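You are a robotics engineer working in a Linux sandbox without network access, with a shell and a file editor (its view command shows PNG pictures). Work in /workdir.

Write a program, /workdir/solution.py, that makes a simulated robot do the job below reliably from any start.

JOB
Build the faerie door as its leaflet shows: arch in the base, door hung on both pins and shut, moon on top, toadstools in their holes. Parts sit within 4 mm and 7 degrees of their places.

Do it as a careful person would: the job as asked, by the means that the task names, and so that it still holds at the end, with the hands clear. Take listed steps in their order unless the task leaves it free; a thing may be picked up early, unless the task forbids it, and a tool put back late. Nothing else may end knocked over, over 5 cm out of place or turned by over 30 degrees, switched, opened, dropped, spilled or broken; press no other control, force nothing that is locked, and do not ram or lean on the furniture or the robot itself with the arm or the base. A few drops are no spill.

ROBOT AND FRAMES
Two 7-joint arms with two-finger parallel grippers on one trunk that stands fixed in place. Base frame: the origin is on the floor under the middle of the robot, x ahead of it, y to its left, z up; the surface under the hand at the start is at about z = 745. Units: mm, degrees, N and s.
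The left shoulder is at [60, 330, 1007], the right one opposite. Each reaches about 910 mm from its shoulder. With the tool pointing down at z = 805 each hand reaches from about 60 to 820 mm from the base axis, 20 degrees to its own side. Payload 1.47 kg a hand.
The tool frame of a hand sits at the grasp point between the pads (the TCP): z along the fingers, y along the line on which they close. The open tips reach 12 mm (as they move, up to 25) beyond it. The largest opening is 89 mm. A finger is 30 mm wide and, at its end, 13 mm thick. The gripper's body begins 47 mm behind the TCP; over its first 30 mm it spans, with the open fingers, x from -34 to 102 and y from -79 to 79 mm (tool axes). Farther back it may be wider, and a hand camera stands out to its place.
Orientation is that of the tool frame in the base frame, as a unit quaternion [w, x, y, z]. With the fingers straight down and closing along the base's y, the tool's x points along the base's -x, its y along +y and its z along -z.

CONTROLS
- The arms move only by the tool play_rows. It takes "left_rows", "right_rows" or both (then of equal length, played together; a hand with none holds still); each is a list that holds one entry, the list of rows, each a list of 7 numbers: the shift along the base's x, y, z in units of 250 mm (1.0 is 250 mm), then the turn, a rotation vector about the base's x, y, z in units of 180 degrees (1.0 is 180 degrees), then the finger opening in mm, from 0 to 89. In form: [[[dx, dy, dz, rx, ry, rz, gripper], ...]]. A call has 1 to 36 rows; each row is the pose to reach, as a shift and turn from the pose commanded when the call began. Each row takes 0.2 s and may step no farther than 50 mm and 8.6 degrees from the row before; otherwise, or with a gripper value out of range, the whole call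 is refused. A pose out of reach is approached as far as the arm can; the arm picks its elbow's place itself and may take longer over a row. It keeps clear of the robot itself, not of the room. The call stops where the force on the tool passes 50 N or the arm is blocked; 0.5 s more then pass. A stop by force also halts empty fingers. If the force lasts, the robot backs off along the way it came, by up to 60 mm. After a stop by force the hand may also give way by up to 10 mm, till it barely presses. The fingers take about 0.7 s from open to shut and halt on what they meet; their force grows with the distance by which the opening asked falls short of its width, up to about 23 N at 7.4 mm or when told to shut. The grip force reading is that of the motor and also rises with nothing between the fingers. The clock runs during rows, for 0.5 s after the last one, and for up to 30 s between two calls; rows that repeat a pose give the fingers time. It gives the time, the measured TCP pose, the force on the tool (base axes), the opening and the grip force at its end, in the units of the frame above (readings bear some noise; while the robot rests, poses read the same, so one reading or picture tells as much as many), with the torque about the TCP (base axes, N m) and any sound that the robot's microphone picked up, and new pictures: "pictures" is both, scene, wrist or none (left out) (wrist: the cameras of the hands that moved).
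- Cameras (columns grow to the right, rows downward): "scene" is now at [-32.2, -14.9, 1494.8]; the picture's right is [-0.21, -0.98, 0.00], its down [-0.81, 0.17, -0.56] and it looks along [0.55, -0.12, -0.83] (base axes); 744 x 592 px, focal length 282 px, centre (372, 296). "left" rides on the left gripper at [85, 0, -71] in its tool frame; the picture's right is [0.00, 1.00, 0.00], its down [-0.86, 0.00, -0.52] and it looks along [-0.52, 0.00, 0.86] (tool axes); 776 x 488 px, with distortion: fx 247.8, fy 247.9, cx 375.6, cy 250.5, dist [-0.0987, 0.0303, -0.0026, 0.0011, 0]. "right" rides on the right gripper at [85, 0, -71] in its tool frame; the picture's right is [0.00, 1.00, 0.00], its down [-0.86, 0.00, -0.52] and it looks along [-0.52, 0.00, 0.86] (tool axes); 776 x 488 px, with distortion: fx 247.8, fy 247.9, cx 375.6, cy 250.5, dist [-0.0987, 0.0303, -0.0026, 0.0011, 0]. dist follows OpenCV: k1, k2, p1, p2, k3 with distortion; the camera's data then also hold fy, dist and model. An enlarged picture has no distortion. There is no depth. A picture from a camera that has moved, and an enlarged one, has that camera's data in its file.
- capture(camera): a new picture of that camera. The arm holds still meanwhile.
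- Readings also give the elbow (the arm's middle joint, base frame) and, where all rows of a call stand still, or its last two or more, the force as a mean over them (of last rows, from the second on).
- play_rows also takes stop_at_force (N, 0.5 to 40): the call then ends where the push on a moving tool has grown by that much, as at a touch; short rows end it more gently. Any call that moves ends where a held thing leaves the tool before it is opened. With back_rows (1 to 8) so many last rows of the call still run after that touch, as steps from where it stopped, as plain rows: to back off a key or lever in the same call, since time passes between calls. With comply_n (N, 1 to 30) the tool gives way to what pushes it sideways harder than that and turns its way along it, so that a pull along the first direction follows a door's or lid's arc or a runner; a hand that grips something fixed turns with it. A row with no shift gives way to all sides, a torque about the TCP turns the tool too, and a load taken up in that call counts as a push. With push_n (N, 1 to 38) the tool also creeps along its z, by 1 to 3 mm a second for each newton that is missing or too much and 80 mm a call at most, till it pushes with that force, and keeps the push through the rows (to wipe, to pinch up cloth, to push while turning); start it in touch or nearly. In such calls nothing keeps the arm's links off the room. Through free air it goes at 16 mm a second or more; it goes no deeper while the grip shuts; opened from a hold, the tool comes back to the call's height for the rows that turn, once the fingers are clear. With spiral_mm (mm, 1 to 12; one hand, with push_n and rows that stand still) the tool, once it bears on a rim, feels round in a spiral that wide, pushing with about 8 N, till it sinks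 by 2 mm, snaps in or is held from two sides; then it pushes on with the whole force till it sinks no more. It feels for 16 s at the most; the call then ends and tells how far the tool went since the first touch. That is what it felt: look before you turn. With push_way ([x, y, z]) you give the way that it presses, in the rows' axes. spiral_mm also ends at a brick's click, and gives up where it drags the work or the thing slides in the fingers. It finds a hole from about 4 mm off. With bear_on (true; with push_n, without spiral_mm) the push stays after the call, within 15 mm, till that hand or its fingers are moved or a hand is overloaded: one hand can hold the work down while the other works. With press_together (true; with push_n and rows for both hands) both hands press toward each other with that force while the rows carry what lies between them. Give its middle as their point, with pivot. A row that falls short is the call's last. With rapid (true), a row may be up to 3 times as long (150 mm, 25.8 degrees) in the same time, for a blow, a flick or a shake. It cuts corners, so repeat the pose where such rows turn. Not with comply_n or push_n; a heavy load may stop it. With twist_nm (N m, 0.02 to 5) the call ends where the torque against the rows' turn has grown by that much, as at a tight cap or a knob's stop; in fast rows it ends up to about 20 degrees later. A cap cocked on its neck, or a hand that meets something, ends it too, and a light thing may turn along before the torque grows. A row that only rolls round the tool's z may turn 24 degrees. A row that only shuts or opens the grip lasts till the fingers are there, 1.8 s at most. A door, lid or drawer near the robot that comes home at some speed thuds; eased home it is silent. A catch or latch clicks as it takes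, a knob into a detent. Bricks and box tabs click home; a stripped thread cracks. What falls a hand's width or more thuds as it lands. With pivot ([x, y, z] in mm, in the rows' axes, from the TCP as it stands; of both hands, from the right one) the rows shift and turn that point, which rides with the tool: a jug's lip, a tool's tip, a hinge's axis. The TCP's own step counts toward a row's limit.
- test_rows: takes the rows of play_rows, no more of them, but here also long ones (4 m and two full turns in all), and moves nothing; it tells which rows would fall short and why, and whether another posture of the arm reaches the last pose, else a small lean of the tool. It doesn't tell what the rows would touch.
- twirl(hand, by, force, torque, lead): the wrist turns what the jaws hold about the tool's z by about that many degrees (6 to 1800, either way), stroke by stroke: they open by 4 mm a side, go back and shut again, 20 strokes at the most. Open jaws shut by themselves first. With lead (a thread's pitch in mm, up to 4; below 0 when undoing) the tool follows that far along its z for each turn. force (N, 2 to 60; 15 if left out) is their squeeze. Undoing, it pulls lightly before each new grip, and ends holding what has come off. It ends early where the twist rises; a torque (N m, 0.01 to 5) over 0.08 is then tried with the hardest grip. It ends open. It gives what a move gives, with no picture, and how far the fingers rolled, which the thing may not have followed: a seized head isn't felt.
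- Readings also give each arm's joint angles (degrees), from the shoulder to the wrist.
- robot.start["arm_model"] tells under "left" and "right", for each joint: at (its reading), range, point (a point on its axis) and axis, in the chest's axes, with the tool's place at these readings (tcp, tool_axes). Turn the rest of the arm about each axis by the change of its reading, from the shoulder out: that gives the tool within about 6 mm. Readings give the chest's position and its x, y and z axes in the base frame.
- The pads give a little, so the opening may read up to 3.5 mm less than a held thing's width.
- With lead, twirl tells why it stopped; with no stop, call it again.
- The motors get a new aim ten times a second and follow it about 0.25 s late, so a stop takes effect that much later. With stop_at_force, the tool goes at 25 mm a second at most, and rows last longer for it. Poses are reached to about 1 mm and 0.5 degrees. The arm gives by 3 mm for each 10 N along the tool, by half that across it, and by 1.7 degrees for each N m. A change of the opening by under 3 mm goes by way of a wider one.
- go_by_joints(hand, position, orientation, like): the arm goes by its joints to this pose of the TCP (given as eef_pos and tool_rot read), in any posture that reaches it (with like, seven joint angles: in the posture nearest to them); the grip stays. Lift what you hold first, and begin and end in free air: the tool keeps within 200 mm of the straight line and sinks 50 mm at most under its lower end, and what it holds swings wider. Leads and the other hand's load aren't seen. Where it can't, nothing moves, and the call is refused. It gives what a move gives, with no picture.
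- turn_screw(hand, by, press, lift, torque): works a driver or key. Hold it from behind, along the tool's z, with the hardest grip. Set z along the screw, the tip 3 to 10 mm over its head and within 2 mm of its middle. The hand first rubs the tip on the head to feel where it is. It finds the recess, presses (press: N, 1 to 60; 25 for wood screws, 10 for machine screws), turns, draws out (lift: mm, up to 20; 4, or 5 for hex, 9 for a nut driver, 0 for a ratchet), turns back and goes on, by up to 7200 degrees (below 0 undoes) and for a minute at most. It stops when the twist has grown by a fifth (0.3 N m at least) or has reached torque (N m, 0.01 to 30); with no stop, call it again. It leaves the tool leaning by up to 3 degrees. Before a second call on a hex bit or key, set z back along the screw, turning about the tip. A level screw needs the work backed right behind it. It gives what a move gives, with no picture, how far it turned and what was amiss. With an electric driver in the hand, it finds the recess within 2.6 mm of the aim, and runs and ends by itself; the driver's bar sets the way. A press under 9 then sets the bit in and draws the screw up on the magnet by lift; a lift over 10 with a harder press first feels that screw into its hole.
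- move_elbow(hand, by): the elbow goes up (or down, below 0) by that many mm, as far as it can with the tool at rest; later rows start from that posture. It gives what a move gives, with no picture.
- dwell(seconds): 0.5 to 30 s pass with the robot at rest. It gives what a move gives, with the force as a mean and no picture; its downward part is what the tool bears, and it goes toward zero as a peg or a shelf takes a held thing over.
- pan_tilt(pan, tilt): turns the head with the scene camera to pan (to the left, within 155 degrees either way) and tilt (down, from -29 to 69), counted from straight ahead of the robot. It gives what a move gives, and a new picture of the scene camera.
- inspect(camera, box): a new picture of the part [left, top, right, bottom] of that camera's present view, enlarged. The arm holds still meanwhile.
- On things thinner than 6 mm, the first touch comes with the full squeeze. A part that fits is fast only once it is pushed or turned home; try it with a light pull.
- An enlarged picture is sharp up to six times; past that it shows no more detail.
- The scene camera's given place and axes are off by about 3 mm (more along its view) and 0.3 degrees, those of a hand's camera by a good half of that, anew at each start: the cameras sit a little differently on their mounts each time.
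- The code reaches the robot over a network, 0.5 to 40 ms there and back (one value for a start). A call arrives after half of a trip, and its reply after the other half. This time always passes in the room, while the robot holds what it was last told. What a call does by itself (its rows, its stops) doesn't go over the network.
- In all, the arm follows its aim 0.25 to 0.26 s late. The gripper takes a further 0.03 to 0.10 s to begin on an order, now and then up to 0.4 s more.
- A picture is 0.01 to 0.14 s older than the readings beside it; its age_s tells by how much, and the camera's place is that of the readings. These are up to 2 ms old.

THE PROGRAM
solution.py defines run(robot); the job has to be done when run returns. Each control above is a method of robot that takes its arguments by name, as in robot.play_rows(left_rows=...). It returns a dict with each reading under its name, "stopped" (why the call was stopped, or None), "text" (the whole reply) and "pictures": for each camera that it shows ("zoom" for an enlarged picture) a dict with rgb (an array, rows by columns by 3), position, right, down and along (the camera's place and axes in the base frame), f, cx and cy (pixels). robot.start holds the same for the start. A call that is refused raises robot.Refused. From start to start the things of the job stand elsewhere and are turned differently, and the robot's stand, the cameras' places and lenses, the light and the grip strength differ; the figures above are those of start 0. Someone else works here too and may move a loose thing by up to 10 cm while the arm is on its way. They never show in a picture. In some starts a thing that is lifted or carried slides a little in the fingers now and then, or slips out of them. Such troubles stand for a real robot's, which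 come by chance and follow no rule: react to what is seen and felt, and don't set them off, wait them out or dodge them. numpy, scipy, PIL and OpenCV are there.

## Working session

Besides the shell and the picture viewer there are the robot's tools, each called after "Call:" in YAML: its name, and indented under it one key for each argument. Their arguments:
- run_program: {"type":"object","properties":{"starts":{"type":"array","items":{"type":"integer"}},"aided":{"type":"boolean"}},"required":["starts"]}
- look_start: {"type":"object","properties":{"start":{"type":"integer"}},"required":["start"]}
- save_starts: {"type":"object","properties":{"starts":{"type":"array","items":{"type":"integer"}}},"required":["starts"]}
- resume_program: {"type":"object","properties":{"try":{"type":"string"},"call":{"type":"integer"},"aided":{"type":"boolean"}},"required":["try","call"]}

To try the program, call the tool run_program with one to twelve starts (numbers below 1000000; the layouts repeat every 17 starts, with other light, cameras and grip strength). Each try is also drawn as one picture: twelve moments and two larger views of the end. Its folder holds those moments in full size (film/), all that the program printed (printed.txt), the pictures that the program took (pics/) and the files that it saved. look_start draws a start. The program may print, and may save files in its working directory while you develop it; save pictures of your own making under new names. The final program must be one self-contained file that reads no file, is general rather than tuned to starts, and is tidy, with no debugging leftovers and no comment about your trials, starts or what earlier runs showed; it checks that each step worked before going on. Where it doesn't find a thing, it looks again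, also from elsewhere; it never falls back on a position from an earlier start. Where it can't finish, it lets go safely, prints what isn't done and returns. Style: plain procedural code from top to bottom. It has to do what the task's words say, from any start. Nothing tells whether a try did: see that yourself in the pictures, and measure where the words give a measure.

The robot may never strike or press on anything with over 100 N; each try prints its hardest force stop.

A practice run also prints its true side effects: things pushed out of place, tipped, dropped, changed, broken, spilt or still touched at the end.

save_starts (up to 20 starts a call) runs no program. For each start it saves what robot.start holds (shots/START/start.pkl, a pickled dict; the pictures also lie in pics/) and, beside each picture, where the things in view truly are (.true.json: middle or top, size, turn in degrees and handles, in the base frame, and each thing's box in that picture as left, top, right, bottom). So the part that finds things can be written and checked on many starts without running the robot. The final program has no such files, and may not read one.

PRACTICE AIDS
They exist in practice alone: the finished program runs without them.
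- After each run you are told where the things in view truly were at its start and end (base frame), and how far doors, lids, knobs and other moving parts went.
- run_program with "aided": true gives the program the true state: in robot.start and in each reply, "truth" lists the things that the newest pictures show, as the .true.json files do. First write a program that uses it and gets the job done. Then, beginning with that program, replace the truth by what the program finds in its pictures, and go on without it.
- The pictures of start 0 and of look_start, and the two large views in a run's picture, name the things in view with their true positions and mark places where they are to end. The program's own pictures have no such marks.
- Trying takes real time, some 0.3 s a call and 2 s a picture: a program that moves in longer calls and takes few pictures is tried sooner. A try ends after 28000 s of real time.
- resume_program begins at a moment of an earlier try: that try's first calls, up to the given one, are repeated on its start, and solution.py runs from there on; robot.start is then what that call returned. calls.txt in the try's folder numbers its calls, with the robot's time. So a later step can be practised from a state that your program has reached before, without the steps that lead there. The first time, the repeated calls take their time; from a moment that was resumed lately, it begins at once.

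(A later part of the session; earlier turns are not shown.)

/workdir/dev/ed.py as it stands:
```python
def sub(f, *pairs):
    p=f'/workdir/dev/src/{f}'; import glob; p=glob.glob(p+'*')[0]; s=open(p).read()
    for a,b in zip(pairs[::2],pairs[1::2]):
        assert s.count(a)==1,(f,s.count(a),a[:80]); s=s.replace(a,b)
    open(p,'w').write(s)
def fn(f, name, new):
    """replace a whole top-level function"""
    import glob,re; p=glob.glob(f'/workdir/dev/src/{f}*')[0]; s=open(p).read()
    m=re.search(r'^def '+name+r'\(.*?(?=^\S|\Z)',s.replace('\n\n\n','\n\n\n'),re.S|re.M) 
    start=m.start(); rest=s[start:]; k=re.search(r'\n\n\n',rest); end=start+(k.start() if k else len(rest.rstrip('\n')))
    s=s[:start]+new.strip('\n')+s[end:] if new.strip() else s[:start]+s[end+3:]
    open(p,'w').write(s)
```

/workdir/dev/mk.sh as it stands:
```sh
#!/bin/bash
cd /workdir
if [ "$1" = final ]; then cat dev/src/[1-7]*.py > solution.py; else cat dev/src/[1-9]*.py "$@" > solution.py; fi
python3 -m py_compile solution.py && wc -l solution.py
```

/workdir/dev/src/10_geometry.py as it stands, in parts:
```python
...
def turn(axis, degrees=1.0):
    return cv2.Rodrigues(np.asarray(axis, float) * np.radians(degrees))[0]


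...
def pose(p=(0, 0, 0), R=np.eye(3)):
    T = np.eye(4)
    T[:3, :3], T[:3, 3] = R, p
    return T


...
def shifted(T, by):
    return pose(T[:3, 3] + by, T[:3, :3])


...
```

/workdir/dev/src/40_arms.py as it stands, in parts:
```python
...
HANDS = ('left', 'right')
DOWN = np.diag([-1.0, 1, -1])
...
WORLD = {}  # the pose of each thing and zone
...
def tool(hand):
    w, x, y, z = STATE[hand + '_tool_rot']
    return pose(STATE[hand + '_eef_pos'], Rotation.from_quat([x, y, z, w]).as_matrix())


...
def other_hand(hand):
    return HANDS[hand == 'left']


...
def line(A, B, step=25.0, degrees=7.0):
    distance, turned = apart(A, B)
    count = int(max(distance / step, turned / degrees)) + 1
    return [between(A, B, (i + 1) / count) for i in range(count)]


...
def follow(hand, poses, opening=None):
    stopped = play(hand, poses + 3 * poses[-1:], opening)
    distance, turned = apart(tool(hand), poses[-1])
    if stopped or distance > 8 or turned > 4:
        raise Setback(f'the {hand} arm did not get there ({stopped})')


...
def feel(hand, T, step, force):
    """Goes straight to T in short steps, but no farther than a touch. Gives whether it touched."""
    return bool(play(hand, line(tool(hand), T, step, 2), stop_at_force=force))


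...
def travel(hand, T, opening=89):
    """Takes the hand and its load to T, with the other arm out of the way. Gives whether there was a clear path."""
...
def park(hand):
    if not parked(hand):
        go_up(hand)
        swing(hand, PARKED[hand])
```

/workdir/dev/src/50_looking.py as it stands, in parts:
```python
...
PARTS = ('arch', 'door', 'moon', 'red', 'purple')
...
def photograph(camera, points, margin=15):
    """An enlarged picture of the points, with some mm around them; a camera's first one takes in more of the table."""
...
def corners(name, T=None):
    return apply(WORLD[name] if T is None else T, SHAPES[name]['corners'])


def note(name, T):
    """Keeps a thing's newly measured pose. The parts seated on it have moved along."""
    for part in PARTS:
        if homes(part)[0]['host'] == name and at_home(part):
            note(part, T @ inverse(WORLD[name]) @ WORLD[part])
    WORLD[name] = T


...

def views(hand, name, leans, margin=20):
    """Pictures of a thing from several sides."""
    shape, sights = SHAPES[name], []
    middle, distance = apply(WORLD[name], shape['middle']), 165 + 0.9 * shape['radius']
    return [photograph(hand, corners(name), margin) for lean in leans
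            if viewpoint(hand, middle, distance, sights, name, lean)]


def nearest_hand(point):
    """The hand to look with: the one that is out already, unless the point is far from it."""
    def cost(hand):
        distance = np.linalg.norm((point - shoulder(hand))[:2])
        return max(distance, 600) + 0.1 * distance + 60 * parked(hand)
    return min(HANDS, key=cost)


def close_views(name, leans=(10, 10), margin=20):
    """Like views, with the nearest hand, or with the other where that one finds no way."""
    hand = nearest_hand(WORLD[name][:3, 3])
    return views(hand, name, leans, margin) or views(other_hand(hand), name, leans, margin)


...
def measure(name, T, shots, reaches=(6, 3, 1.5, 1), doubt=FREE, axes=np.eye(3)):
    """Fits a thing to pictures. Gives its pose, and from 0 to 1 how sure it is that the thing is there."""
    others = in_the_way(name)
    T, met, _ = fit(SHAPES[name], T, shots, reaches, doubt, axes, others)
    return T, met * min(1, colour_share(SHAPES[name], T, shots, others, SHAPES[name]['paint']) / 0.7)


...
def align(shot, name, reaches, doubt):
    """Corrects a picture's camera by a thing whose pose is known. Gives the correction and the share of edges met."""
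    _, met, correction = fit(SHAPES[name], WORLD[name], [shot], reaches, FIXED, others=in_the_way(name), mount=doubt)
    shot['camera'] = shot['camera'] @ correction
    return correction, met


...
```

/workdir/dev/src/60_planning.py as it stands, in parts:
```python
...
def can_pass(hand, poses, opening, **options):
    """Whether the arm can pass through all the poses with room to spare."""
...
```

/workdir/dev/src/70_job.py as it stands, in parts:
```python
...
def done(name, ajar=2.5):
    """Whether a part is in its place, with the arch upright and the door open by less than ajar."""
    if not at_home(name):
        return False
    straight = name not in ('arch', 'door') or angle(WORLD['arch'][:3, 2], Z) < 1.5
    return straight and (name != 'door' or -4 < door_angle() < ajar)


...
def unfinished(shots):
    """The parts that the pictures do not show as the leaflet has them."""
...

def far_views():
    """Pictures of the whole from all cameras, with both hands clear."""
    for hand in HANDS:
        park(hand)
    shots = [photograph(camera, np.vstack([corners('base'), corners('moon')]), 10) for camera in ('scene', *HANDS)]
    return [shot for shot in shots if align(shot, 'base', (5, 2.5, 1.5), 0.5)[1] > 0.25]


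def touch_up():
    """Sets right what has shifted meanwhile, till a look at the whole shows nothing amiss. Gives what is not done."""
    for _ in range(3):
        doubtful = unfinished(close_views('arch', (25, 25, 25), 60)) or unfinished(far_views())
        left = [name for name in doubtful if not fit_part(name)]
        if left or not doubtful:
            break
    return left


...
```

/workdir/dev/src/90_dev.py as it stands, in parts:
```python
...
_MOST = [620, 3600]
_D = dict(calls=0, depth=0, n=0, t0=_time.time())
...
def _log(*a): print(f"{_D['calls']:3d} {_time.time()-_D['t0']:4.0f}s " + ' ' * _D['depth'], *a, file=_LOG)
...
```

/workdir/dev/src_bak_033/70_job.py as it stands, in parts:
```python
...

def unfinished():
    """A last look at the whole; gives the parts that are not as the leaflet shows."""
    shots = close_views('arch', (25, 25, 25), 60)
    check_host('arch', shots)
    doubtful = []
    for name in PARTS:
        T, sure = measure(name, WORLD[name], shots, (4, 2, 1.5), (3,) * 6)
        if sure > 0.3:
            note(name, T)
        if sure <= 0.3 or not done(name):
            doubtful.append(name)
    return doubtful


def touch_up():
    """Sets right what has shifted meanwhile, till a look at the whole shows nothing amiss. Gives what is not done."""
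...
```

```bash
cd /workdir; grep -n -B12 -A14 'did not get there' runs/037_start126/log.txt | cut -c1-240 | head -70; sed -i "s/03\[012\]_\*')+glob.glob('\/workdir\/runs\/02\[567\]_\*')/037_*')/; s/1008<z<1040/1060<z<1120/" /tmp/sw2.py; python3 /tmp/sw2.py | sed -n '/LOW/,$p' | cut -c1-200 | awk '/LOW|DRIFT|SINK/{n=0} n++<5'
```

```text
326-269  655s     hold purple #104 [0.8, 0.47] shift [-0.2 -0.1  0.5] turn [-0.   0.2  0. ] [0.68, 0.68] 
327-270  656s     play l 3 <418.7,-140.5,822.4 yaw-76.4 z(0.164,-0.938,-0.30)> e [ 0.3  0.2 -0.3] 0.3 F [ 0.8 -0.7 -0.5] w 34.9 q [  0  59  37 126 -50 -46 -18] 5  
328-270  656s    lower left goal(board<170.0,-95.2,9.0 yaw100.0 z(0.000,0.000,1.00)>) True 
329-271  660s     play l 13 <418.7,-140.5,803.9 yaw-76.4 z(0.164,-0.938,-0.30)> e [ 0.3 -0.2  4. ] 0.3 F [-0.1  2.7  0.2] w 34.9 q [  0  61  36 124 -50 -47 -19] 3  
330-272  662s     play l 5 <419.0,-140.7,803.9 yaw-76.6 z(0.162,-0.939,-0.30)> e [-0.1  0.   3.9] 0.3 F [-0.3  1.7  0.2] w 34.9 q [  0  62  36 124 -50 -47 -20] 8  
331-273  663s     measure board [#107] <516.9,11.5,745.0 yaw-89.8 z(-0.000,-0.000,1.00)> sure 0.75 moved [0.1 0. ] 
332-273  663s     measure board [#107] <516.9,11.5,745.0 yaw-89.8 z(-0.000,-0.000,1.00)> sure 0.75 moved [0.1 0.1] 
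333-276  666s     hold purple #108 [0.84, 0.42] shift [ 0.2 -0.1 -0.8] turn [-0.  -0.5  0.2] [0.63, 0.64] 
334-276  666s    lower -> True
335-276  666s    let_go left 
336-277  668s     play l 6 <418.9,-140.7,807.8 yaw-77.5 z(0.163,-0.940,-0.30)> e [0.2 0.  1.1] 0.4 F [-0.1 -0.5 -0.4] w 48.6 q [  0  62  36 124 -50 -47 -20]   
337-278  671s     play l 9 <411.8,-99.9,820.9 yaw-77.5 z(0.163,-0.940,-0.30)> e [-0.2 -0.  -9.3] 0.7 F [ 0.1  0.  -0.1] w 48.6 q [ -4  58  34 131 -54 -49 -19]   
338:278  671s     !! let_go the left arm did not get there (None)
339:278  671s    !! put the left arm did not get there (None)
340-278  671s   recover 
341-279  674s    play l 17 <406.8,-71.8,1080.9 yaw-76.0 z(0.161,-0.938,-0.31)> e [0.5 0.4 0.3] 0.2 F [ 0.2 -0.5 -0.1] w 48.6 q [-31  12  56 127 -85 -46  48]   
342-279  674s   locate purple 
343-279  675s    route <407.3,-71.4,1081.2 yaw-76.0 z(0.163,-0.937,-0.31)> <425.1,-136.1,929.0 yaw90.0 z(-0.000,-0.259,-0.97)> None 0.6s
344-279  676s    route <407.3,-71.4,1081.2 yaw-76.0 z(0.163,-0.937,-0.31)> <436.1,-140.2,929.0 yaw60.0 z(-0.129,-0.224,-0.97)> None 0.6s
345-279  676s    route <407.3,-71.4,1081.2 yaw-76.0 z(0.163,-0.937,-0.31)> <443.7,-149.2,929.0 yaw30.0 z(-0.224,-0.129,-0.97)> None 0.6s
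346-279  677s    route <407.3,-71.4,1081.2 yaw-76.0 z(0.163,-0.937,-0.31)> <445.6,-160.8,929.0 yaw-0.0 z(-0.259,0.000,-0.97)> None 0.6s
347-279  678s    route <407.3,-71.4,1081.2 yaw-76.0 z(0.163,-0.937,-0.31)> <425.1,-136.1,929.0 yaw90.0 z(-0.000,-0.259,-0.97)> None 0.7s
348-279  679s    route <407.3,-71.4,1081.2 yaw-76.0 z(0.163,-0.937,-0.31)> <436.1,-140.2,929.0 yaw60.0 z(-0.129,-0.224,-0.97)> None 1.3s
349-279  680s    route <407.3,-71.4,1081.2 yaw-76.0 z(0.163,-0.937,-0.31)> <443.7,-149.2,929.0 yaw30.0 z(-0.224,-0.129,-0.97)> None 0.7s
350-279  680s    route <407.3,-71.4,1081.2 yaw-76.0 z(0.163,-0.937,-0.31)> <445.6,-160.8,929.0 yaw-0.0 z(-0.259,0.000,-0.97)> None 0.6s
351-282  691s    play r 15 <433.6,-178.3,929.4 yaw-60.0 z(-0.129,0.224,-0.97)> e [ 0.   0.5 -0.5] 0.4 F [ 0.1 -0.5  0. ] w 88.6 q [ 20  -7  -5 131  16  61  67]   
352-284  696s    play r 24 <442.6,-148.2,929.4 yaw30.0 z(-0.224,-0.129,-0.97)> e [-0.4 -0.2  0.7] 0.4 F [-0.3  0.1 -0.3] w 88.6 q [ 25   5   1 115  -1  75  -4]   
353-285  697s    measure purple [#111,#112] <422.1,-160.1,753.8 yaw10.0 z(-0.000,0.002,1.00)> sure 0.83 moved [2.6 0.6] 
LOW
('037_start120', 39, 'l', array([ 55.,  21.,   9.,  71., -16.,  96., -57.]), np.float64(1078.8000000000002)) 3.3
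('037_start122', 39, 'l', array([ 51.,  24.,  14.,  67., -18.,  98., -57.]), np.float64(1079.3)) 3.2
('037_start128', 1, 'l', array([  83.,  -38.,  -46.,  119.,  -26.,   89., -136.]), np.float64(1079.6)) 4.7
('037_start125', 45, 'l', array([ 32.,  38.,  14.,  44., -20., 108., -50.]), np.float64(1079.9)) 3.1
DRIFT
('037_start126', 279, 'l', array([-31.,  12.,  56., 127., -85., -46.,  48.]), np.float64(1081.2)) 8.7 sink 10 stray 289
('037_start120', 3, 'l', array([  77.,  -19.,  -55.,  108.,  -16.,   84., -155.]), np.float64(1085.5)) 5.1 sink 0 stray 13
('037_start124', 134, 'r', array([ 29.,  16., -52.,  82.,  14., 103.,   7.]), np.float64(1088.1)) 2.5 sink 0 stray 28
('037_start126', 1, 'r', array([  83.,  -23.,  -47.,  110.,  -17.,   86., -141.]), np.float64(1092.3000000000002)) 5.4 sink 0 stray 10
SINK
(1047, 1050, ('037_start126', 279, 'l', array([-31.,  12.,  56., 127., -85., -46.,  48.]), np.float64(1081.2)))
(1054, 1065, ('037_start129', 16, 'r', array([  13.,  -34.,   22.,  134.,  -16.,   65., -111.]), np.float64(1082.8)))
(1055, 1064, ('037_start119', 15, 'r', array([ 34., -26.,  11., 126., -24.,  88., -74.]), np.float64(1082.8000000000002)))
(1056, 1061, ('037_start123', 16, 'r', array([ 24.,   4.,  42.,  99., -32.,  83., -79.]), np.float64(1082.6999999999998)))
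```

```bash
cd /workdir; for s in 122 123; do echo == $s; awk '/ unfinished \[#/{n++} n>=1' runs/037_start$s/log.txt | grep -vE 'play|door_angle' | sed -E 's/^[ 0-9]+s +//; s/measure //' | cut -c1-170 | head -60; done
```

```text
== 122
unfinished [#112,#113,#114] 
base [#112,#113,#114] <504.6,-143.4,753.3 yaw126.9 z(-0.000,0.000,1.00)> sure 0.60 moved [0.2 0.1] 
base [#112,#113,#114] <504.6,-143.4,753.3 yaw126.9 z(-0.000,0.000,1.00)> sure 0.60 moved [0.2 0.1] 
arch [#112,#113,#114] <478.5,-162.2,766.6 yaw126.6 z(-0.000,-0.000,1.00)> sure 0.70 moved [0.1 0.1] 
door [#112,#113,#114] <487.3,-151.7,782.9 yaw126.0 z(0.006,-0.031,1.00)> sure 0.48 moved [4.6 3.3] 
moon [#112,#113,#114] <478.9,-162.4,919.7 yaw-53.3 z(0.002,0.001,1.00)> sure 0.60 moved [0.4 0.3] 
red [#112,#113,#114] <482.4,-73.5,765.5 yaw-13.3 z(0.043,0.000,1.00)> sure 0.46 moved [2.5 2.5] 
purple [#112,#113,#114] <570.5,-187.0,765.7 yaw-73.4 z(0.016,0.020,1.00)> sure 0.54 moved [1.2 1.7] 
unfinished -> [door]
fit_part door 
locate door 
arch [#115,#116] <478.4,-162.7,766.6 yaw126.6 z(0.000,0.002,1.00)> sure 0.70 moved [0.5 0.1] 
arch [#115,#116] <478.4,-162.7,766.6 yaw126.5 z(0.000,0.002,1.00)> sure 0.69 moved [0.5 0.1] 
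door [#115,#116] <488.6,-156.1,784.0 yaw126.9 z(-0.010,0.019,1.00)> sure 0.77 moved [4.8 3.1] 
door [#115,#116] <488.6,-156.2,784.1 yaw-53.0 z(-0.009,0.020,1.00)> sure 0.60 moved [4.8 3.2] 
locate -> True
fit_part -> True
unfinished [#117,#118,#119] 
base [#117,#118,#119] <504.2,-143.4,753.4 yaw126.8 z(-0.000,0.000,1.00)> sure 0.57 moved [0.4 0.1] 
base [#117,#118,#119] <504.2,-143.4,753.4 yaw126.8 z(-0.000,0.000,1.00)> sure 0.57 moved [0.4 0.1] 
arch [#117,#118,#119] <478.1,-162.2,766.7 yaw126.5 z(0.001,0.000,1.00)> sure 0.70 moved [0.4 0.1] 
door [#117,#118,#119] <488.2,-152.3,782.0 yaw125.4 z(-0.005,-0.018,1.00)> sure 0.44 moved [4.1 2.5] 
moon [#117,#118,#119] <478.8,-162.3,919.8 yaw-53.4 z(-0.001,0.001,1.00)> sure 0.60 moved [0.  0.2] 
red [#117,#118,#119] <479.4,-73.4,766.9 yaw-13.3 z(0.066,-0.001,1.00)> sure 0.52 moved [3.  1.3] 
purple [#117,#118,#119] <569.8,-187.2,765.7 yaw-73.5 z(0.022,0.023,1.00)> sure 0.55 moved [0.3 0.4] 
unfinished -> []
unfinished [#120,#121,#122] 
base [#120,#121,#122] <504.2,-143.4,753.4 yaw126.8 z(-0.000,0.000,1.00)> sure 0.64 moved [0. 0.] 
base [#120,#121,#122] <504.2,-143.4,753.4 yaw126.8 z(-0.000,0.000,1.00)> sure 0.64 moved [0. 0.] 
arch [#120,#121,#122] <478.2,-162.4,766.7 yaw126.6 z(-0.001,0.002,1.00)> sure 0.74 moved [0.2 0.2] 
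door [#120,#121,#122] <488.5,-155.5,784.4 yaw126.5 z(-0.013,0.014,1.00)> sure 0.74 moved [3.9 2. ] 
moon [#120,#121,#122] <478.8,-162.4,919.5 yaw-53.8 z(0.001,0.009,1.00)> sure 0.75 moved [0.5 0.6] 
red [#120,#121,#122] <484.3,-73.4,765.8 yaw-13.3 z(0.006,-0.010,1.00)> sure 0.77 moved [5.  3.5] 
purple [#120,#121,#122] <570.1,-185.1,765.8 yaw-73.5 z(0.011,-0.027,1.00)> sure 0.65 moved [2.2 3. ] 
unfinished -> []
END arch <0.3,32.2,13.3 yaw-0.2 z(0.002,-0.000,1.00)>
END door <-0.6,-12.4,17.7 yaw-0.1 z(0.017,0.002,1.00)>
END moon <-0.7,-0.5,152.7 yaw179.7 z(0.004,-0.006,1.00)>
END red <68.0,-26.0,12.4 yaw-140.1 z(-0.012,0.001,1.00)>
END purple <-72.9,-27.8,12.4 yaw159.7 z(-0.029,0.008,1.00)>
== 123
unfinished [#100,#101,#102] 
base [#100,#101,#102] <560.0,-50.4,754.0 yaw-8.3 z(0.000,0.000,1.00)> sure 0.64 moved [0.3 0.1] 
base [#100,#101,#102] <560.0,-50.4,754.0 yaw-8.3 z(0.000,0.000,1.00)> sure 0.64 moved [0.3 0.1] 
arch [#100,#101,#102] <563.9,-18.3,767.5 yaw-8.3 z(-0.000,-0.003,1.00)> sure 0.73 moved [1.1 0.3] 
door [#100,#101,#102] <561.5,-30.4,786.3 yaw-8.2 z(0.005,-0.005,1.00)> sure 0.52 moved [1.8 1.3] 
moon [#100,#101,#102] <563.3,-18.0,920.2 yaw-10.5 z(0.004,-0.013,1.00)> sure 0.63 moved [0.8 2. ] 
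red [#100,#101,#102] <618.2,-85.3,766.1 yaw-148.3 z(0.073,-0.008,1.00)> sure 0.68 moved [5.2 4.4] 
purple [#100,#101,#102] <482.1,-65.4,766.5 yaw-8.6 z(0.013,-0.028,1.00)> sure 0.75 moved [1.4 1.8] 
unfinished -> [red]
fit_part red 
locate red 
base [#103,#104] <560.4,-49.6,754.0 yaw-8.5 z(0.000,0.000,1.00)> sure 0.67 moved [0.9 0.2] 
base [#103,#104] <560.4,-49.6,754.0 yaw-8.5 z(0.000,0.000,1.00)> sure 0.67 moved [0.9 0.2] 
red [#103,#104] <622.2,-84.8,765.7 yaw-148.4 z(0.018,-0.009,1.00)> sure 0.78 moved [4.1 3.1] 
red [#103,#104] <622.5,-87.1,892.0 yaw-148.3 z(0.015,0.025,-1.00)> sure 0.49 moved [5.4 5.1] 
locate -> True
fit_part -> True
unfinished [#105,#106,#107] 
base [#105,#106,#107] <560.6,-50.2,754.0 yaw-8.3 z(0.000,0.000,1.00)> sure 0.65 moved [0.7 0.2] 
base [#105,#106,#107] <560.6,-50.2,754.0 yaw-8.3 z(0.000,0.000,1.00)> sure 0.65 moved [0.7 0.2] 
arch [#105,#106,#107] <564.4,-18.2,767.4 yaw-8.3 z(-0.001,-0.001,1.00)> sure 0.76 moved [0.2 0.1] 
door [#105,#106,#107] <563.9,-30.4,786.2 yaw-8.1 z(-0.009,-0.004,1.00)> sure 0.54 moved [1.9 0.7] 
moon [#105,#106,#107] <563.5,-18.0,920.1 yaw-10.1 z(0.002,-0.007,1.00)> sure 0.66 moved [0.3 0.4] 
red [#105,#106,#107] <619.1,-84.9,766.5 yaw-148.2 z(0.063,-0.011,1.00)> sure 0.69 moved [3.5 2.6] 
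purple [#105,#106,#107] <482.5,-64.0,766.5 yaw-8.6 z(0.014,-0.053,1.00)> sure 0.69 moved [1.3 1.4] 
unfinished -> [red]
fit_part red 
locate red 
base [#108,#109] <560.2,-49.6,754.0 yaw-8.5 z(0.000,0.000,1.00)> sure 0.66 moved [0.8 0.2] 
base [#108,#109] <560.2,-49.6,754.0 yaw-8.5 z(0.000,0.000,1.00)> sure 0.66 moved [0.8 0.2] 
red [#108,#109] <622.1,-84.9,765.8 yaw-148.2 z(0.019,-0.008,1.00)> sure 0.74 moved [3.  2.5] 
red [#108,#109] <621.5,-87.9,892.0 yaw-148.2 z(0.026,0.036,-1.00)> sure 0.49 moved [6.3 5.3] 
locate -> True
fit_part -> True
unfinished [#110,#111,#112] 
base [#110,#111,#112] <560.6,-49.8,754.1 yaw-8.6 z(0.000,0.000,1.00)> sure 0.57 moved [0.5 0.1] 
base [#110,#111,#112] <560.6,-49.8,754.1 yaw-8.6 z(0.000,0.000,1.00)> sure 0.57 moved [0.5 0.1] 
arch [#110,#111,#112] <564.3,-17.8,767.5 yaw-8.6 z(0.002,-0.002,1.00)> sure 0.75 moved [0.4 0.2] 
door [#110,#111,#112] <562.0,-30.3,785.5 yaw-9.0 z(0.025,-0.008,1.00)> sure 0.73 moved [1.9 1.9] 
moon [#110,#111,#112] <563.7,-18.2,920.1 yaw-11.0 z(0.009,0.016,1.00)> sure 0.62 moved [0.6 1.5] 
red [#110,#111,#112] <622.6,-83.8,766.0 yaw-148.3 z(0.019,-0.033,1.00)> sure 0.73 moved [1.5 1.4] 
purple [#110,#111,#112] <482.5,-65.4,766.2 yaw-8.9 z(0.016,-0.018,1.00)> sure 0.65 moved [2.2 2. ] 
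unfinished -> []
unfinished [#113,#114,#115] 
base [#113,#114,#115] <560.6,-49.8,754.1 yaw-8.6 z(-0.000,0.000,1.00)> sure 0.71 moved [0. 0.] 
base [#113,#114,#115] <560.6,-49.8,754.1 yaw-8.6 z(-0.000,0.000,1.00)> sure 0.71 moved [0. 0.] 
arch [#113,#114,#115] <565.0,-17.8,767.7 yaw-8.6 z(0.001,-0.004,1.00)> sure 0.75 moved [0.7 0.1] 
door [#113,#114,#115] <562.0,-30.0,785.6 yaw-8.7 z(0.019,-0.009,1.00)> sure 0.65 moved [0.8 0.4] 
moon [#113,#114,#115] <564.7,-18.1,920.5 yaw-9.4 z(-0.002,-0.011,1.00)> sure 0.70 moved [0.6 2.3] 
red [#113,#114,#115] <621.6,-86.3,766.1 yaw-148.3 z(0.034,0.005,1.00)> sure 0.71 moved [2.7 2.3] 
purple [#113,#114,#115] <482.8,-65.5,766.8 yaw-8.9 z(0.011,-0.008,1.00)> sure 0.86 moved [0.7 0.7] 
unfinished -> []
END arch <-0.4,32.3,13.6 yaw-0.0 z(0.002,-0.004,1.00)>
END door <-1.2,-12.4,17.9 yaw-0.1 z(0.019,-0.002,1.00)>
END moon <-0.5,0.3,152.8 yaw-0.7 z(-0.002,-0.007,1.00)>
END red <65.8,-26.9,12.0 yaw-139.6 z(0.033,0.010,1.00)>
END purple <-74.6,-27.2,12.7 yaw-0.3 z(0.012,-0.006,1.00)>
```

```bash
cd /workdir; cat > /tmp/e2.py <<'E'
exec(open('/workdir/dev/ed.py').read())
fn('70','far_views','')
fn('70','unfinished','''def unfinished():
    """A look at the whole from all cameras, with the hands clear. Gives the parts that are not as the leaflet shows."""
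    for hand in HANDS:
        park(hand)
    shots = [photograph(camera, np.vstack([corners('base'), corners('moon')]), 10) for camera in ('scene', *HANDS)]
    shots = [shot for shot in shots if align(shot, 'base', (5, 2.5, 1.5), 0.5)[1] > 0.25]
    doubtful = []
    for name in PARTS:
        T, sure = measure(name, WORLD[name], shots, (4, 2, 1.5), (3,) * 6)
        if sure > 0.4:
            note(name, T)
        if sure <= 0.4 or not done(name):
            doubtful.append(name)
    return doubtful
''')
sub('70',"unfinished(close_views('arch', (25, 25, 25), 60)) or unfinished(far_views())","unfinished()")
E
python3 /tmp/e2.py; grep -n 'close_views' dev/src/*.py; sed -n '/^def prepare/,/^def run/p' dev/src/70_job.py
```

```text
dev/src/50_looking.py:143:def close_views(name, leans=(10, 10), margin=20):
dev/src/50_looking.py:377:            before, loose, shots = WORLD[name], name in PARTS and not at_home(name), close_views(name)
def prepare():
    """Parks the arms, finds everything and calibrates the cameras."""
    WORLD.update(table=pose((480, -40, 745)), wall=pose(), bounds=pose())
    for hand in sorted(HANDS, key=lambda hand: apart(tool(hand), PARKED[hand])[0]):
        park(hand)
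    find_furniture()
    WORLD['unknown'] = WORLD['table']
    calibrate()
    WORLD.update({name: raised(stands(name)[0], -12) for name in ('arch', 'door')})
    WORLD['tray'] = pose(WORLD['board'][:3, 3] - 450 * Y, turn(Z, -90))  # as near as it can stand, till it is measured
    survey()


def unfinished():
    """A look at the whole from all cameras, with the hands clear. Gives the parts that are not as the leaflet shows."""
    for hand in HANDS:
        park(hand)
    shots = [photograph(camera, np.vstack([corners('base'), corners('moon')]), 10) for camera in ('scene', *HANDS)]
    shots = [shot for shot in shots if align(shot, 'base', (5, 2.5, 1.5), 0.5)[1] > 0.25]
    doubtful = []
    for name in PARTS:
        T, sure = measure(name, WORLD[name], shots, (4, 2, 1.5), (3,) * 6)
        if sure > 0.4:
            note(name, T)
        if sure <= 0.4 or not done(name):
            doubtful.append(name)
    return doubtful


def touch_up():
    """Sets right what has shifted meanwhile, till a look at the whole shows nothing amiss. Gives what is not done."""
    for _ in range(3):
        doubtful = unfinished()
        left = [name for name in doubtful if not fit_part(name)]
        if left or not doubtful:
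            break
    return left


def run(robot):
```

```bash
cd /workdir; cat > /tmp/e3.py <<'E'
exec(open('/workdir/dev/ed.py').read())
fn('50','close_views','''def close_views(name):
    """Two views with the nearest hand, or with the other where that one finds no way."""
    hand = nearest_hand(WORLD[name][:3, 3])
    return views(hand, name, (10, 10)) or views(other_hand(hand), name, (10, 10))
''')
sub('50',"def views(hand, name, leans, margin=20):","def views(hand, name, leans):","photograph(hand, corners(name), margin) for lean","photograph(hand, corners(name), 20) for lean")
E
python3 /tmp/e3.py; grep -n 'views(' dev/src/*.py; ls dev/exp_*; for f in dev/exp_*; do echo "--- $f"; head -30 $f | cut -c1-160; done | head -120
```

```text
dev/src/50_looking.py:127:def views(hand, name, leans):
dev/src/50_looking.py:143:def close_views(name):
dev/src/50_looking.py:146:    return views(hand, name, (10, 10)) or views(other_hand(hand), name, (10, 10))
dev/src/50_looking.py:285:def calibration_views(hand):
dev/src/50_looking.py:288:        shots, doubt = views(hand, 'base', (0, 35, 0, 35)), (20, 20, 20, 0.005, 0.005, 20)
dev/src/50_looking.py:302:    seen = {hand: calibration_views(hand) for hand in (near, other_hand(near))}
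dev/src/50_looking.py:377:            before, loose, shots = WORLD[name], name in PARTS and not at_home(name), close_views(name)
dev/src/70_job.py:39:def side_views(hand, host, points):
dev/src/70_job.py:50:    shots = [photograph(hand, corners(name, before), 15)] + side_views(hand, host, corners(name, before))
dev/exp_drop.py
dev/exp_resume.py
dev/exp_stuck.py
dev/exp_toss.py
dev/exp_wedge.py
--- dev/exp_drop.py


# ======== practice: let go of some parts once in mid-carry
_DROP = set(_DROPS)
_follow = follow
def follow(hand, poses, opening=None):
    import sys
    if hand in HELD and HELD[hand][0] in _DROP and sys._getframe(1).f_code.co_name == 'travel':
        name = HELD[hand][0]; _DROP.discard(name)
        rng = np.random.default_rng(int(abs(STATE['robot'].start['left_eef_pos'][0]) * 10) + len(name) + _SEED)
        k = max(1, int(len(poses) * rng.uniform(0, 0.95)))
        play(hand, poses[:k]); _log('DROP', name, k, len(poses), _d(tool(hand) @ HELD[hand][1])); HELD.pop(hand)
        play(hand, [tool(hand)] * 2 + poses[k:k + 3], min(89, STATE[hand + '_grip_width'] + 8))
        raise Setback(f'the {name} was let go')
    return _follow(hand, poses, opening)
_fit_part = fit_part
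def fit_part(name):
    ok = _fit_part(name)
    if name == _LAST or not ok: raise RuntimeError(f'practice over {name} {ok}')
    return ok
--- dev/exp_resume.py


# ======== practice: go on from a moment of an earlier try
class _Robot:
    def __init__(self, robot):
        self._r, self.Refused = robot, robot.Refused
        self.start = _pickle.load(open(f'/workdir/shots/{_START}/start.pkl', 'rb'))
    def __getattr__(self, k): return getattr(self._r, k)
_prepare = prepare
def prepare():
    command('dwell', seconds=0.5)
    for h in HANDS: GRIP[h] = STATE[h + '_grip_width']
    _prepare()
_run3 = run
def run(robot): _run3(_Robot(robot))
--- dev/exp_stuck.py


# ======== practice: why do rows fall short near the trunk?
def _rows(hand, poses):
    start = tool(hand)
    return [[*((T[:3, 3] - start[:3, 3]) / 250).tolist(), *(turn_vector(T[:3, :3] @ start[:3, :3].T) / 180).tolist(), 89.0] for T in poses]
def prepare():
    WORLD.update(table=pose((480, -40, 745)), wall=pose(), bounds=pose())
    for hand in HANDS: park(hand)
    q = np.array([89, 27, -16, 114, -72, 51, 130.])
    T = forward('right', q)[0]
    print(_d(T), forward('right', q)[1].round(), forward('left', joints('left'))[1].round())
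    for dx, dz in ((120, 150), (60, 100)):
        try:
            swing('right', shifted(T, (dx, -60, dz)))
        except Setback as e: print(e); continue
        print('at', _d(tool('right')), joints('right'))
        for tgt in (T, shifted(T, (0, 0, 100)), shifted(T, (-30, 0, 150)), shifted(T, (0, -170, 100)), shifted(T, (-80, -170, 100)), shifted(T, (-150, -170, 100
            r = STATE['robot'].test_rows(right_rows=[_rows('right', line(tool('right'), tgt, 12))])
            print(_d(tgt), len(line(tool('right'), tgt, 12)), r['text'][:700]); print()
    raise Setback('end')
--- dev/exp_toss.py


# ======== practice: after the job, take a part out again and leave it somewhere awkward
def _carry(name, goals, height):
    plan = plan_move(name, goals, [])
    if not plan: return False
    hand, grasp, goal = plan
    take(hand, name, grasp)
    if not travel(hand, carrying(hand, raised(goal, max(height, 22)))): raise Setback('no path')
    if height < 22: feel(hand, carrying(hand, raised(goal, height)), 3, 4)
    _log('TOSS', name, _d(tool(hand) @ HELD[hand][1])); HELD.pop(hand)
    set_grip(hand, min(89, STATE[hand + '_grip_width'] + 30)); go_up(hand)
    return True
def _spots(name, lean, rng):
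    R = turn(lean); middle, lowest = R @ SHAPES[name]['middle'], (SHAPES[name]['corners'] @ R.T)[:, 2].min()
    return [berth('board', pose((x, y, 9), turn(Z, spin)) @ pose((-middle[0], -middle[1], -lowest), R), 0, cost=8 * i)
            for i, (x, y) in enumerate(rng.uniform((-220, -130), (220, 130), (8, 2))) for spin in range(0, 360, 45)]
def touch_up():
    rng = np.random.default_rng(int(abs(STATE['robot'].start['left_eef_pos'][0]) * 10) + _SEED)
    _MOST[:] = 1500, 6000
    for name, how in _TOSSES:
        try:
            locate(name)
            if how == 'flip':
                _carry(name, on_board(name, 74 * X), 1) and locate(name) and _carry(name, _spots(name, 170 * X, rng), 2)
            else:
                _carry(name, _spots(name, LYING[name][0] * rng.uniform(0.3, 1), rng), rng.uniform(30, 90))
        except Setback as e:
            _log('toss failed', e); recover()
        locate(name); where = name in WORLD and _d(WORLD[name]); calls = _D['calls']
--- dev/exp_wedge.py


# ======== practice: before a part's step, lay it down and push it against the base or the tray
_WEDGE = ['moon', 'red', 'purple']
_fit_part, _slides = fit_part, slides
def _towards(name, foot):
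    pts = apply(WORLD[name], SHAPES[name]['points']) + 3 * Z; out = []
    for b in range(0, 360, 15):
        way = turn(Z, b) @ X
        for mm in range(0, 150, 3):
            g = {n: least_gap(SHAPES[n], WORLD[n], pts + mm * way, 3) for n in things_beside(name)}
            n = min(g, key=g.get)
            if g[n] < 1.5:
                if n in ('base', 'tray') and mm > 3: out.append((mm * way, 100 - 0.5 * mm))
                break
    return out
def fit_part(name):
    global slides
    if name in _WEDGE:
        _WEDGE.remove(name)
        try:
            locate(name)
            if WORLD[name][2, 2] > 0.9:
                plan = first_plan(name, ways_to_lie(name), [])
                if plan: take(plan[0], name, plan[1]); put(plan[0], plan[2]); locate(name)
            slides = _towards; _log('WEDGE', name); shove(name)
        except Setback as e:
            _log('wedge failed', e); recover()
        slides = _slides
```

```bash
cd /workdir; cat > dev/exp_tip.py <<'E'


# ======== practice: after the job, tip the arch by a push on its top, and let the last check find that
_touch_up = touch_up
def _tip(way):
    for hand, spin in product(sorted(HANDS, key=lambda h: h != nearest_hand(WORLD['arch'][:3, 3])), (90, -90)):
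        A = WORLD['arch']
        start = A @ pose((0, -way * 36, 165), turn(Z, spin) @ DOWN)
        if can_pass(hand, [shifted(start, 60 * Z), start], 0) and travel(hand, shifted(start, 60 * Z), 0):
            follow(hand, line(tool(hand), start, 10))
            feel(hand, shifted(start, way * 30 * A[:3, 1]), 3, 3)
            follow(hand, line(tool(hand), start, 5) + line(start, shifted(start, 60 * Z), 10))
            _log('TIPPED', way); return
def touch_up():
    _MOST[:] = 1500, 6000
    left = _touch_up()
    for way in (-1, 1):
        _tip(way); calls = _D['calls']
        left = _touch_up(); print('tip', way, 'left', left, 'calls', _D['calls'] - calls)
    return left
E
dev/mk.sh dev/exp_tip.py
```

```text
2088 solution.py
```

Call:
run_program:
  starts: [0,7,11,13]
  aided: true

```text
start 0: the program ran to its end; ended at 657 s after 277 calls; force stops 0; side effects: none; picture: runs/038_start0/film.png
truly, at the start (base frame, mm): mossy base middle [449.0, -344.0, 768.0], turned -12.0 degrees; stone arch middle [502.0, -11.0, 835.0], turned -98.0 degrees; teal faerie door middle [396.0, 12.0, 810.0], turned -98.0 degrees; gold moon topper middle [492.0, -106.0, 772.0], turned -176.0 degrees; red toadstool middle [359.0, -208.0, 792.0], turned 141.0 degrees; purple toadstool middle [344.0, -21.0, 783.0], turned -62.0 degrees; faerie door project board middle [420.0, -131.0, 755.0], turned -98.0 degrees; door leaflet middle [715.0, 87.0, 878.0], turned -90.0 degrees; purple t-shirt middle [431.0, -588.0, 783.0]; laundry tray middle [427.0, -580.0, 772.0], turned -90.0 degrees
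truly, at the end (base frame, mm): mossy base middle [449.0, -344.0, 768.0], turned -12.0 degrees; stone arch middle [453.0, -321.0, 848.0], turned -12.0 degrees; teal faerie door middle [444.0, -329.0, 842.0], turned -11.0 degrees; gold moon topper middle [455.0, -315.0, 938.0], turned 169.0 degrees; red toadstool middle [511.0, -384.0, 805.0], turned 134.0 degrees; purple toadstool middle [371.0, -358.0, 796.0], turned -65.0 degrees; folded green t-shirt middle [407.0, 355.0, 776.0], turned -89.0 degrees; folded green t-shirt middle [417.0, 359.0, 755.0], turned -91.0 degrees; half moon middle [372.0, 553.0, 751.0], turned -65.0 degrees
tip -1 left [] calls 34
tip 1 left [] calls 5
The faerie door is built.
calls 277 pics 118 clock 657.2 real 713

start 7: the program ran to its end; ended at 1519 s after 542 calls; force stops 0; side effects: none; picture: runs/038_start7/film.png
truly, at the start (base frame, mm): mossy base middle [614.0, -78.0, 768.0], turned 91.0 degrees; stone arch middle [581.0, 140.0, 835.0], turned -90.0 degrees; teal faerie door middle [472.0, 148.0, 810.0], turned -90.0 degrees; gold moon topper middle [346.0, 111.0, 763.0], turned -75.0 degrees; red toadstool middle [479.0, 57.0, 792.0], turned 70.0 degrees; purple toadstool middle [378.0, -123.0, 783.0], turned -103.0 degrees; faerie door project board middle [517.0, 10.0, 755.0], turned -90.0 degrees; folded green t-shirt middle [507.0, 455.0, 776.0], turned -89.0 degrees; folded green t-shirt middle [517.0, 459.0, 755.0], turned -91.0 degrees
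truly, at the end (base frame, mm): mossy base middle [614.0, -78.0, 768.0], turned 91.0 degrees; stone arch middle [590.0, -78.0, 848.0], turned 91.0 degrees; teal faerie door middle [600.0, -86.0, 842.0], turned 92.0 degrees; gold moon topper middle [584.0, -79.0, 938.0], turned -88.0 degrees; red toadstool middle [639.0, -9.0, 805.0], turned 69.0 degrees; purple toadstool middle [644.0, -151.0, 796.0], turned -100.0 degrees; folded green t-shirt middle [507.0, 455.0, 776.0], turned -89.0 degrees; folded green t-shirt middle [517.0, 459.0, 755.0], turned -91.0 degrees; purple t-shirt middle [531.0, -488.0, 783.0]
tip -1 left [] calls 31
tip 1 left ['arch'] calls 222
Not done: arch
calls 542 pics 181 clock 1518.7 real 1401

start 11: the program ran to its end; ended at 2167 s after 742 calls; force stops 0; side effects: none; picture: runs/038_start11/film.png
truly, at the start (base frame, mm): mossy base middle [480.0, -65.0, 768.0], turned -134.0 degrees; stone arch middle [484.0, 213.0, 835.0], turned -92.0 degrees; teal faerie door middle [376.0, 225.0, 810.0], turned -92.0 degrees; gold moon topper middle [307.0, 163.0, 772.0], turned -128.0 degrees; red toadstool middle [322.0, -233.0, 783.0], turned 139.0 degrees; purple toadstool middle [408.0, 138.0, 783.0], turned 166.0 degrees; purple t-shirt middle [431.0, -438.0, 783.0]; faerie door project board middle [416.0, 85.0, 755.0], turned -92.0 degrees; laundry tray middle [427.0, -430.0, 772.0], turned -90.0 degrees
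truly, at the end (base frame, mm): mossy base middle [480.0, -65.0, 768.0], turned -134.0 degrees; stone arch middle [503.0, -87.0, 849.0], turned -134.0 degrees; teal faerie door middle [501.0, -74.0, 844.0], turned -133.0 degrees; gold moon topper middle [514.0, -97.0, 938.0], turned -134.0 degrees; red toadstool middle [413.0, -96.0, 805.0], turned 136.0 degrees; purple toadstool middle [511.0, 8.0, 796.0], turned -150.0 degrees; purple t-shirt middle [431.0, -438.0, 783.0]; folded green t-shirt middle [407.0, 505.0, 776.0], turned -89.0 degrees; laundry tray middle [427.0, -430.0, 772.0], turned -90.0 degrees; folded green t-shirt middle [417.0, 510.0, 755.0], turned -91.0 degrees
purple: the purple left the fingers
tip -1 left ['arch'] calls 153
tip 1 left ['arch', 'door'] calls 255
Not done: arch, door
calls 742 pics 235 clock 2167.0 real 1809

start 13: the program ran to its end; ended at 1493 s after 609 calls; force stops 0; side effects: none; picture: runs/038_start13/film.png
truly, at the start (base frame, mm): mossy base middle [481.0, -158.0, 768.0], turned 161.0 degrees; stone arch middle [513.0, 103.0, 835.0], turned -94.0 degrees; teal faerie door middle [405.0, 119.0, 810.0], turned -94.0 degrees; gold moon topper middle [620.0, 96.0, 763.0], turned -90.0 degrees; red toadstool middle [305.0, -9.0, 792.0], turned -121.0 degrees; purple toadstool middle [365.0, -344.0, 774.0], turned -115.0 degrees; faerie door project board middle [440.0, -22.0, 755.0], turned -94.0 degrees; door leaflet middle [770.0, 159.0, 878.0], turned -97.0 degrees; folded green t-shirt middle [457.0, 405.0, 776.0], turned -89.0 degrees; folded green t-shirt middle [467.0, 410.0, 755.0], turned -91.0 degrees; purple t-shirt middle [481.0, -538.0, 783.0]; laundry tray middle [477.0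, -530.0, 772.0], turned -90.0 degrees
truly, at the end (base frame, mm): mossy base middle [482.0, -158.0, 768.0], turned 161.0 degrees; stone arch middle [473.0, -181.0, 848.0], turned 161.0 degrees; teal faerie door middle [484.0, -174.0, 842.0], turned 162.0 degrees; gold moon topper middle [471.0, -188.0, 938.0], turned 161.0 degrees; red toadstool middle [426.0, -111.0, 805.0], turned -122.0 degrees; purple toadstool middle [561.0, -155.0, 796.0], turned -118.0 degrees; folded green t-shirt middle [457.0, 405.0, 776.0], turned -89.0 degrees; folded green t-shirt middle [467.0, 410.0, 755.0], turned -91.0 degrees
moon: the moon does not go in
tip -1 left [] calls 32
tip 1 left ['arch'] calls 193
Not done: arch
calls 609 pics 218 clock 1492.8 real 1430
```

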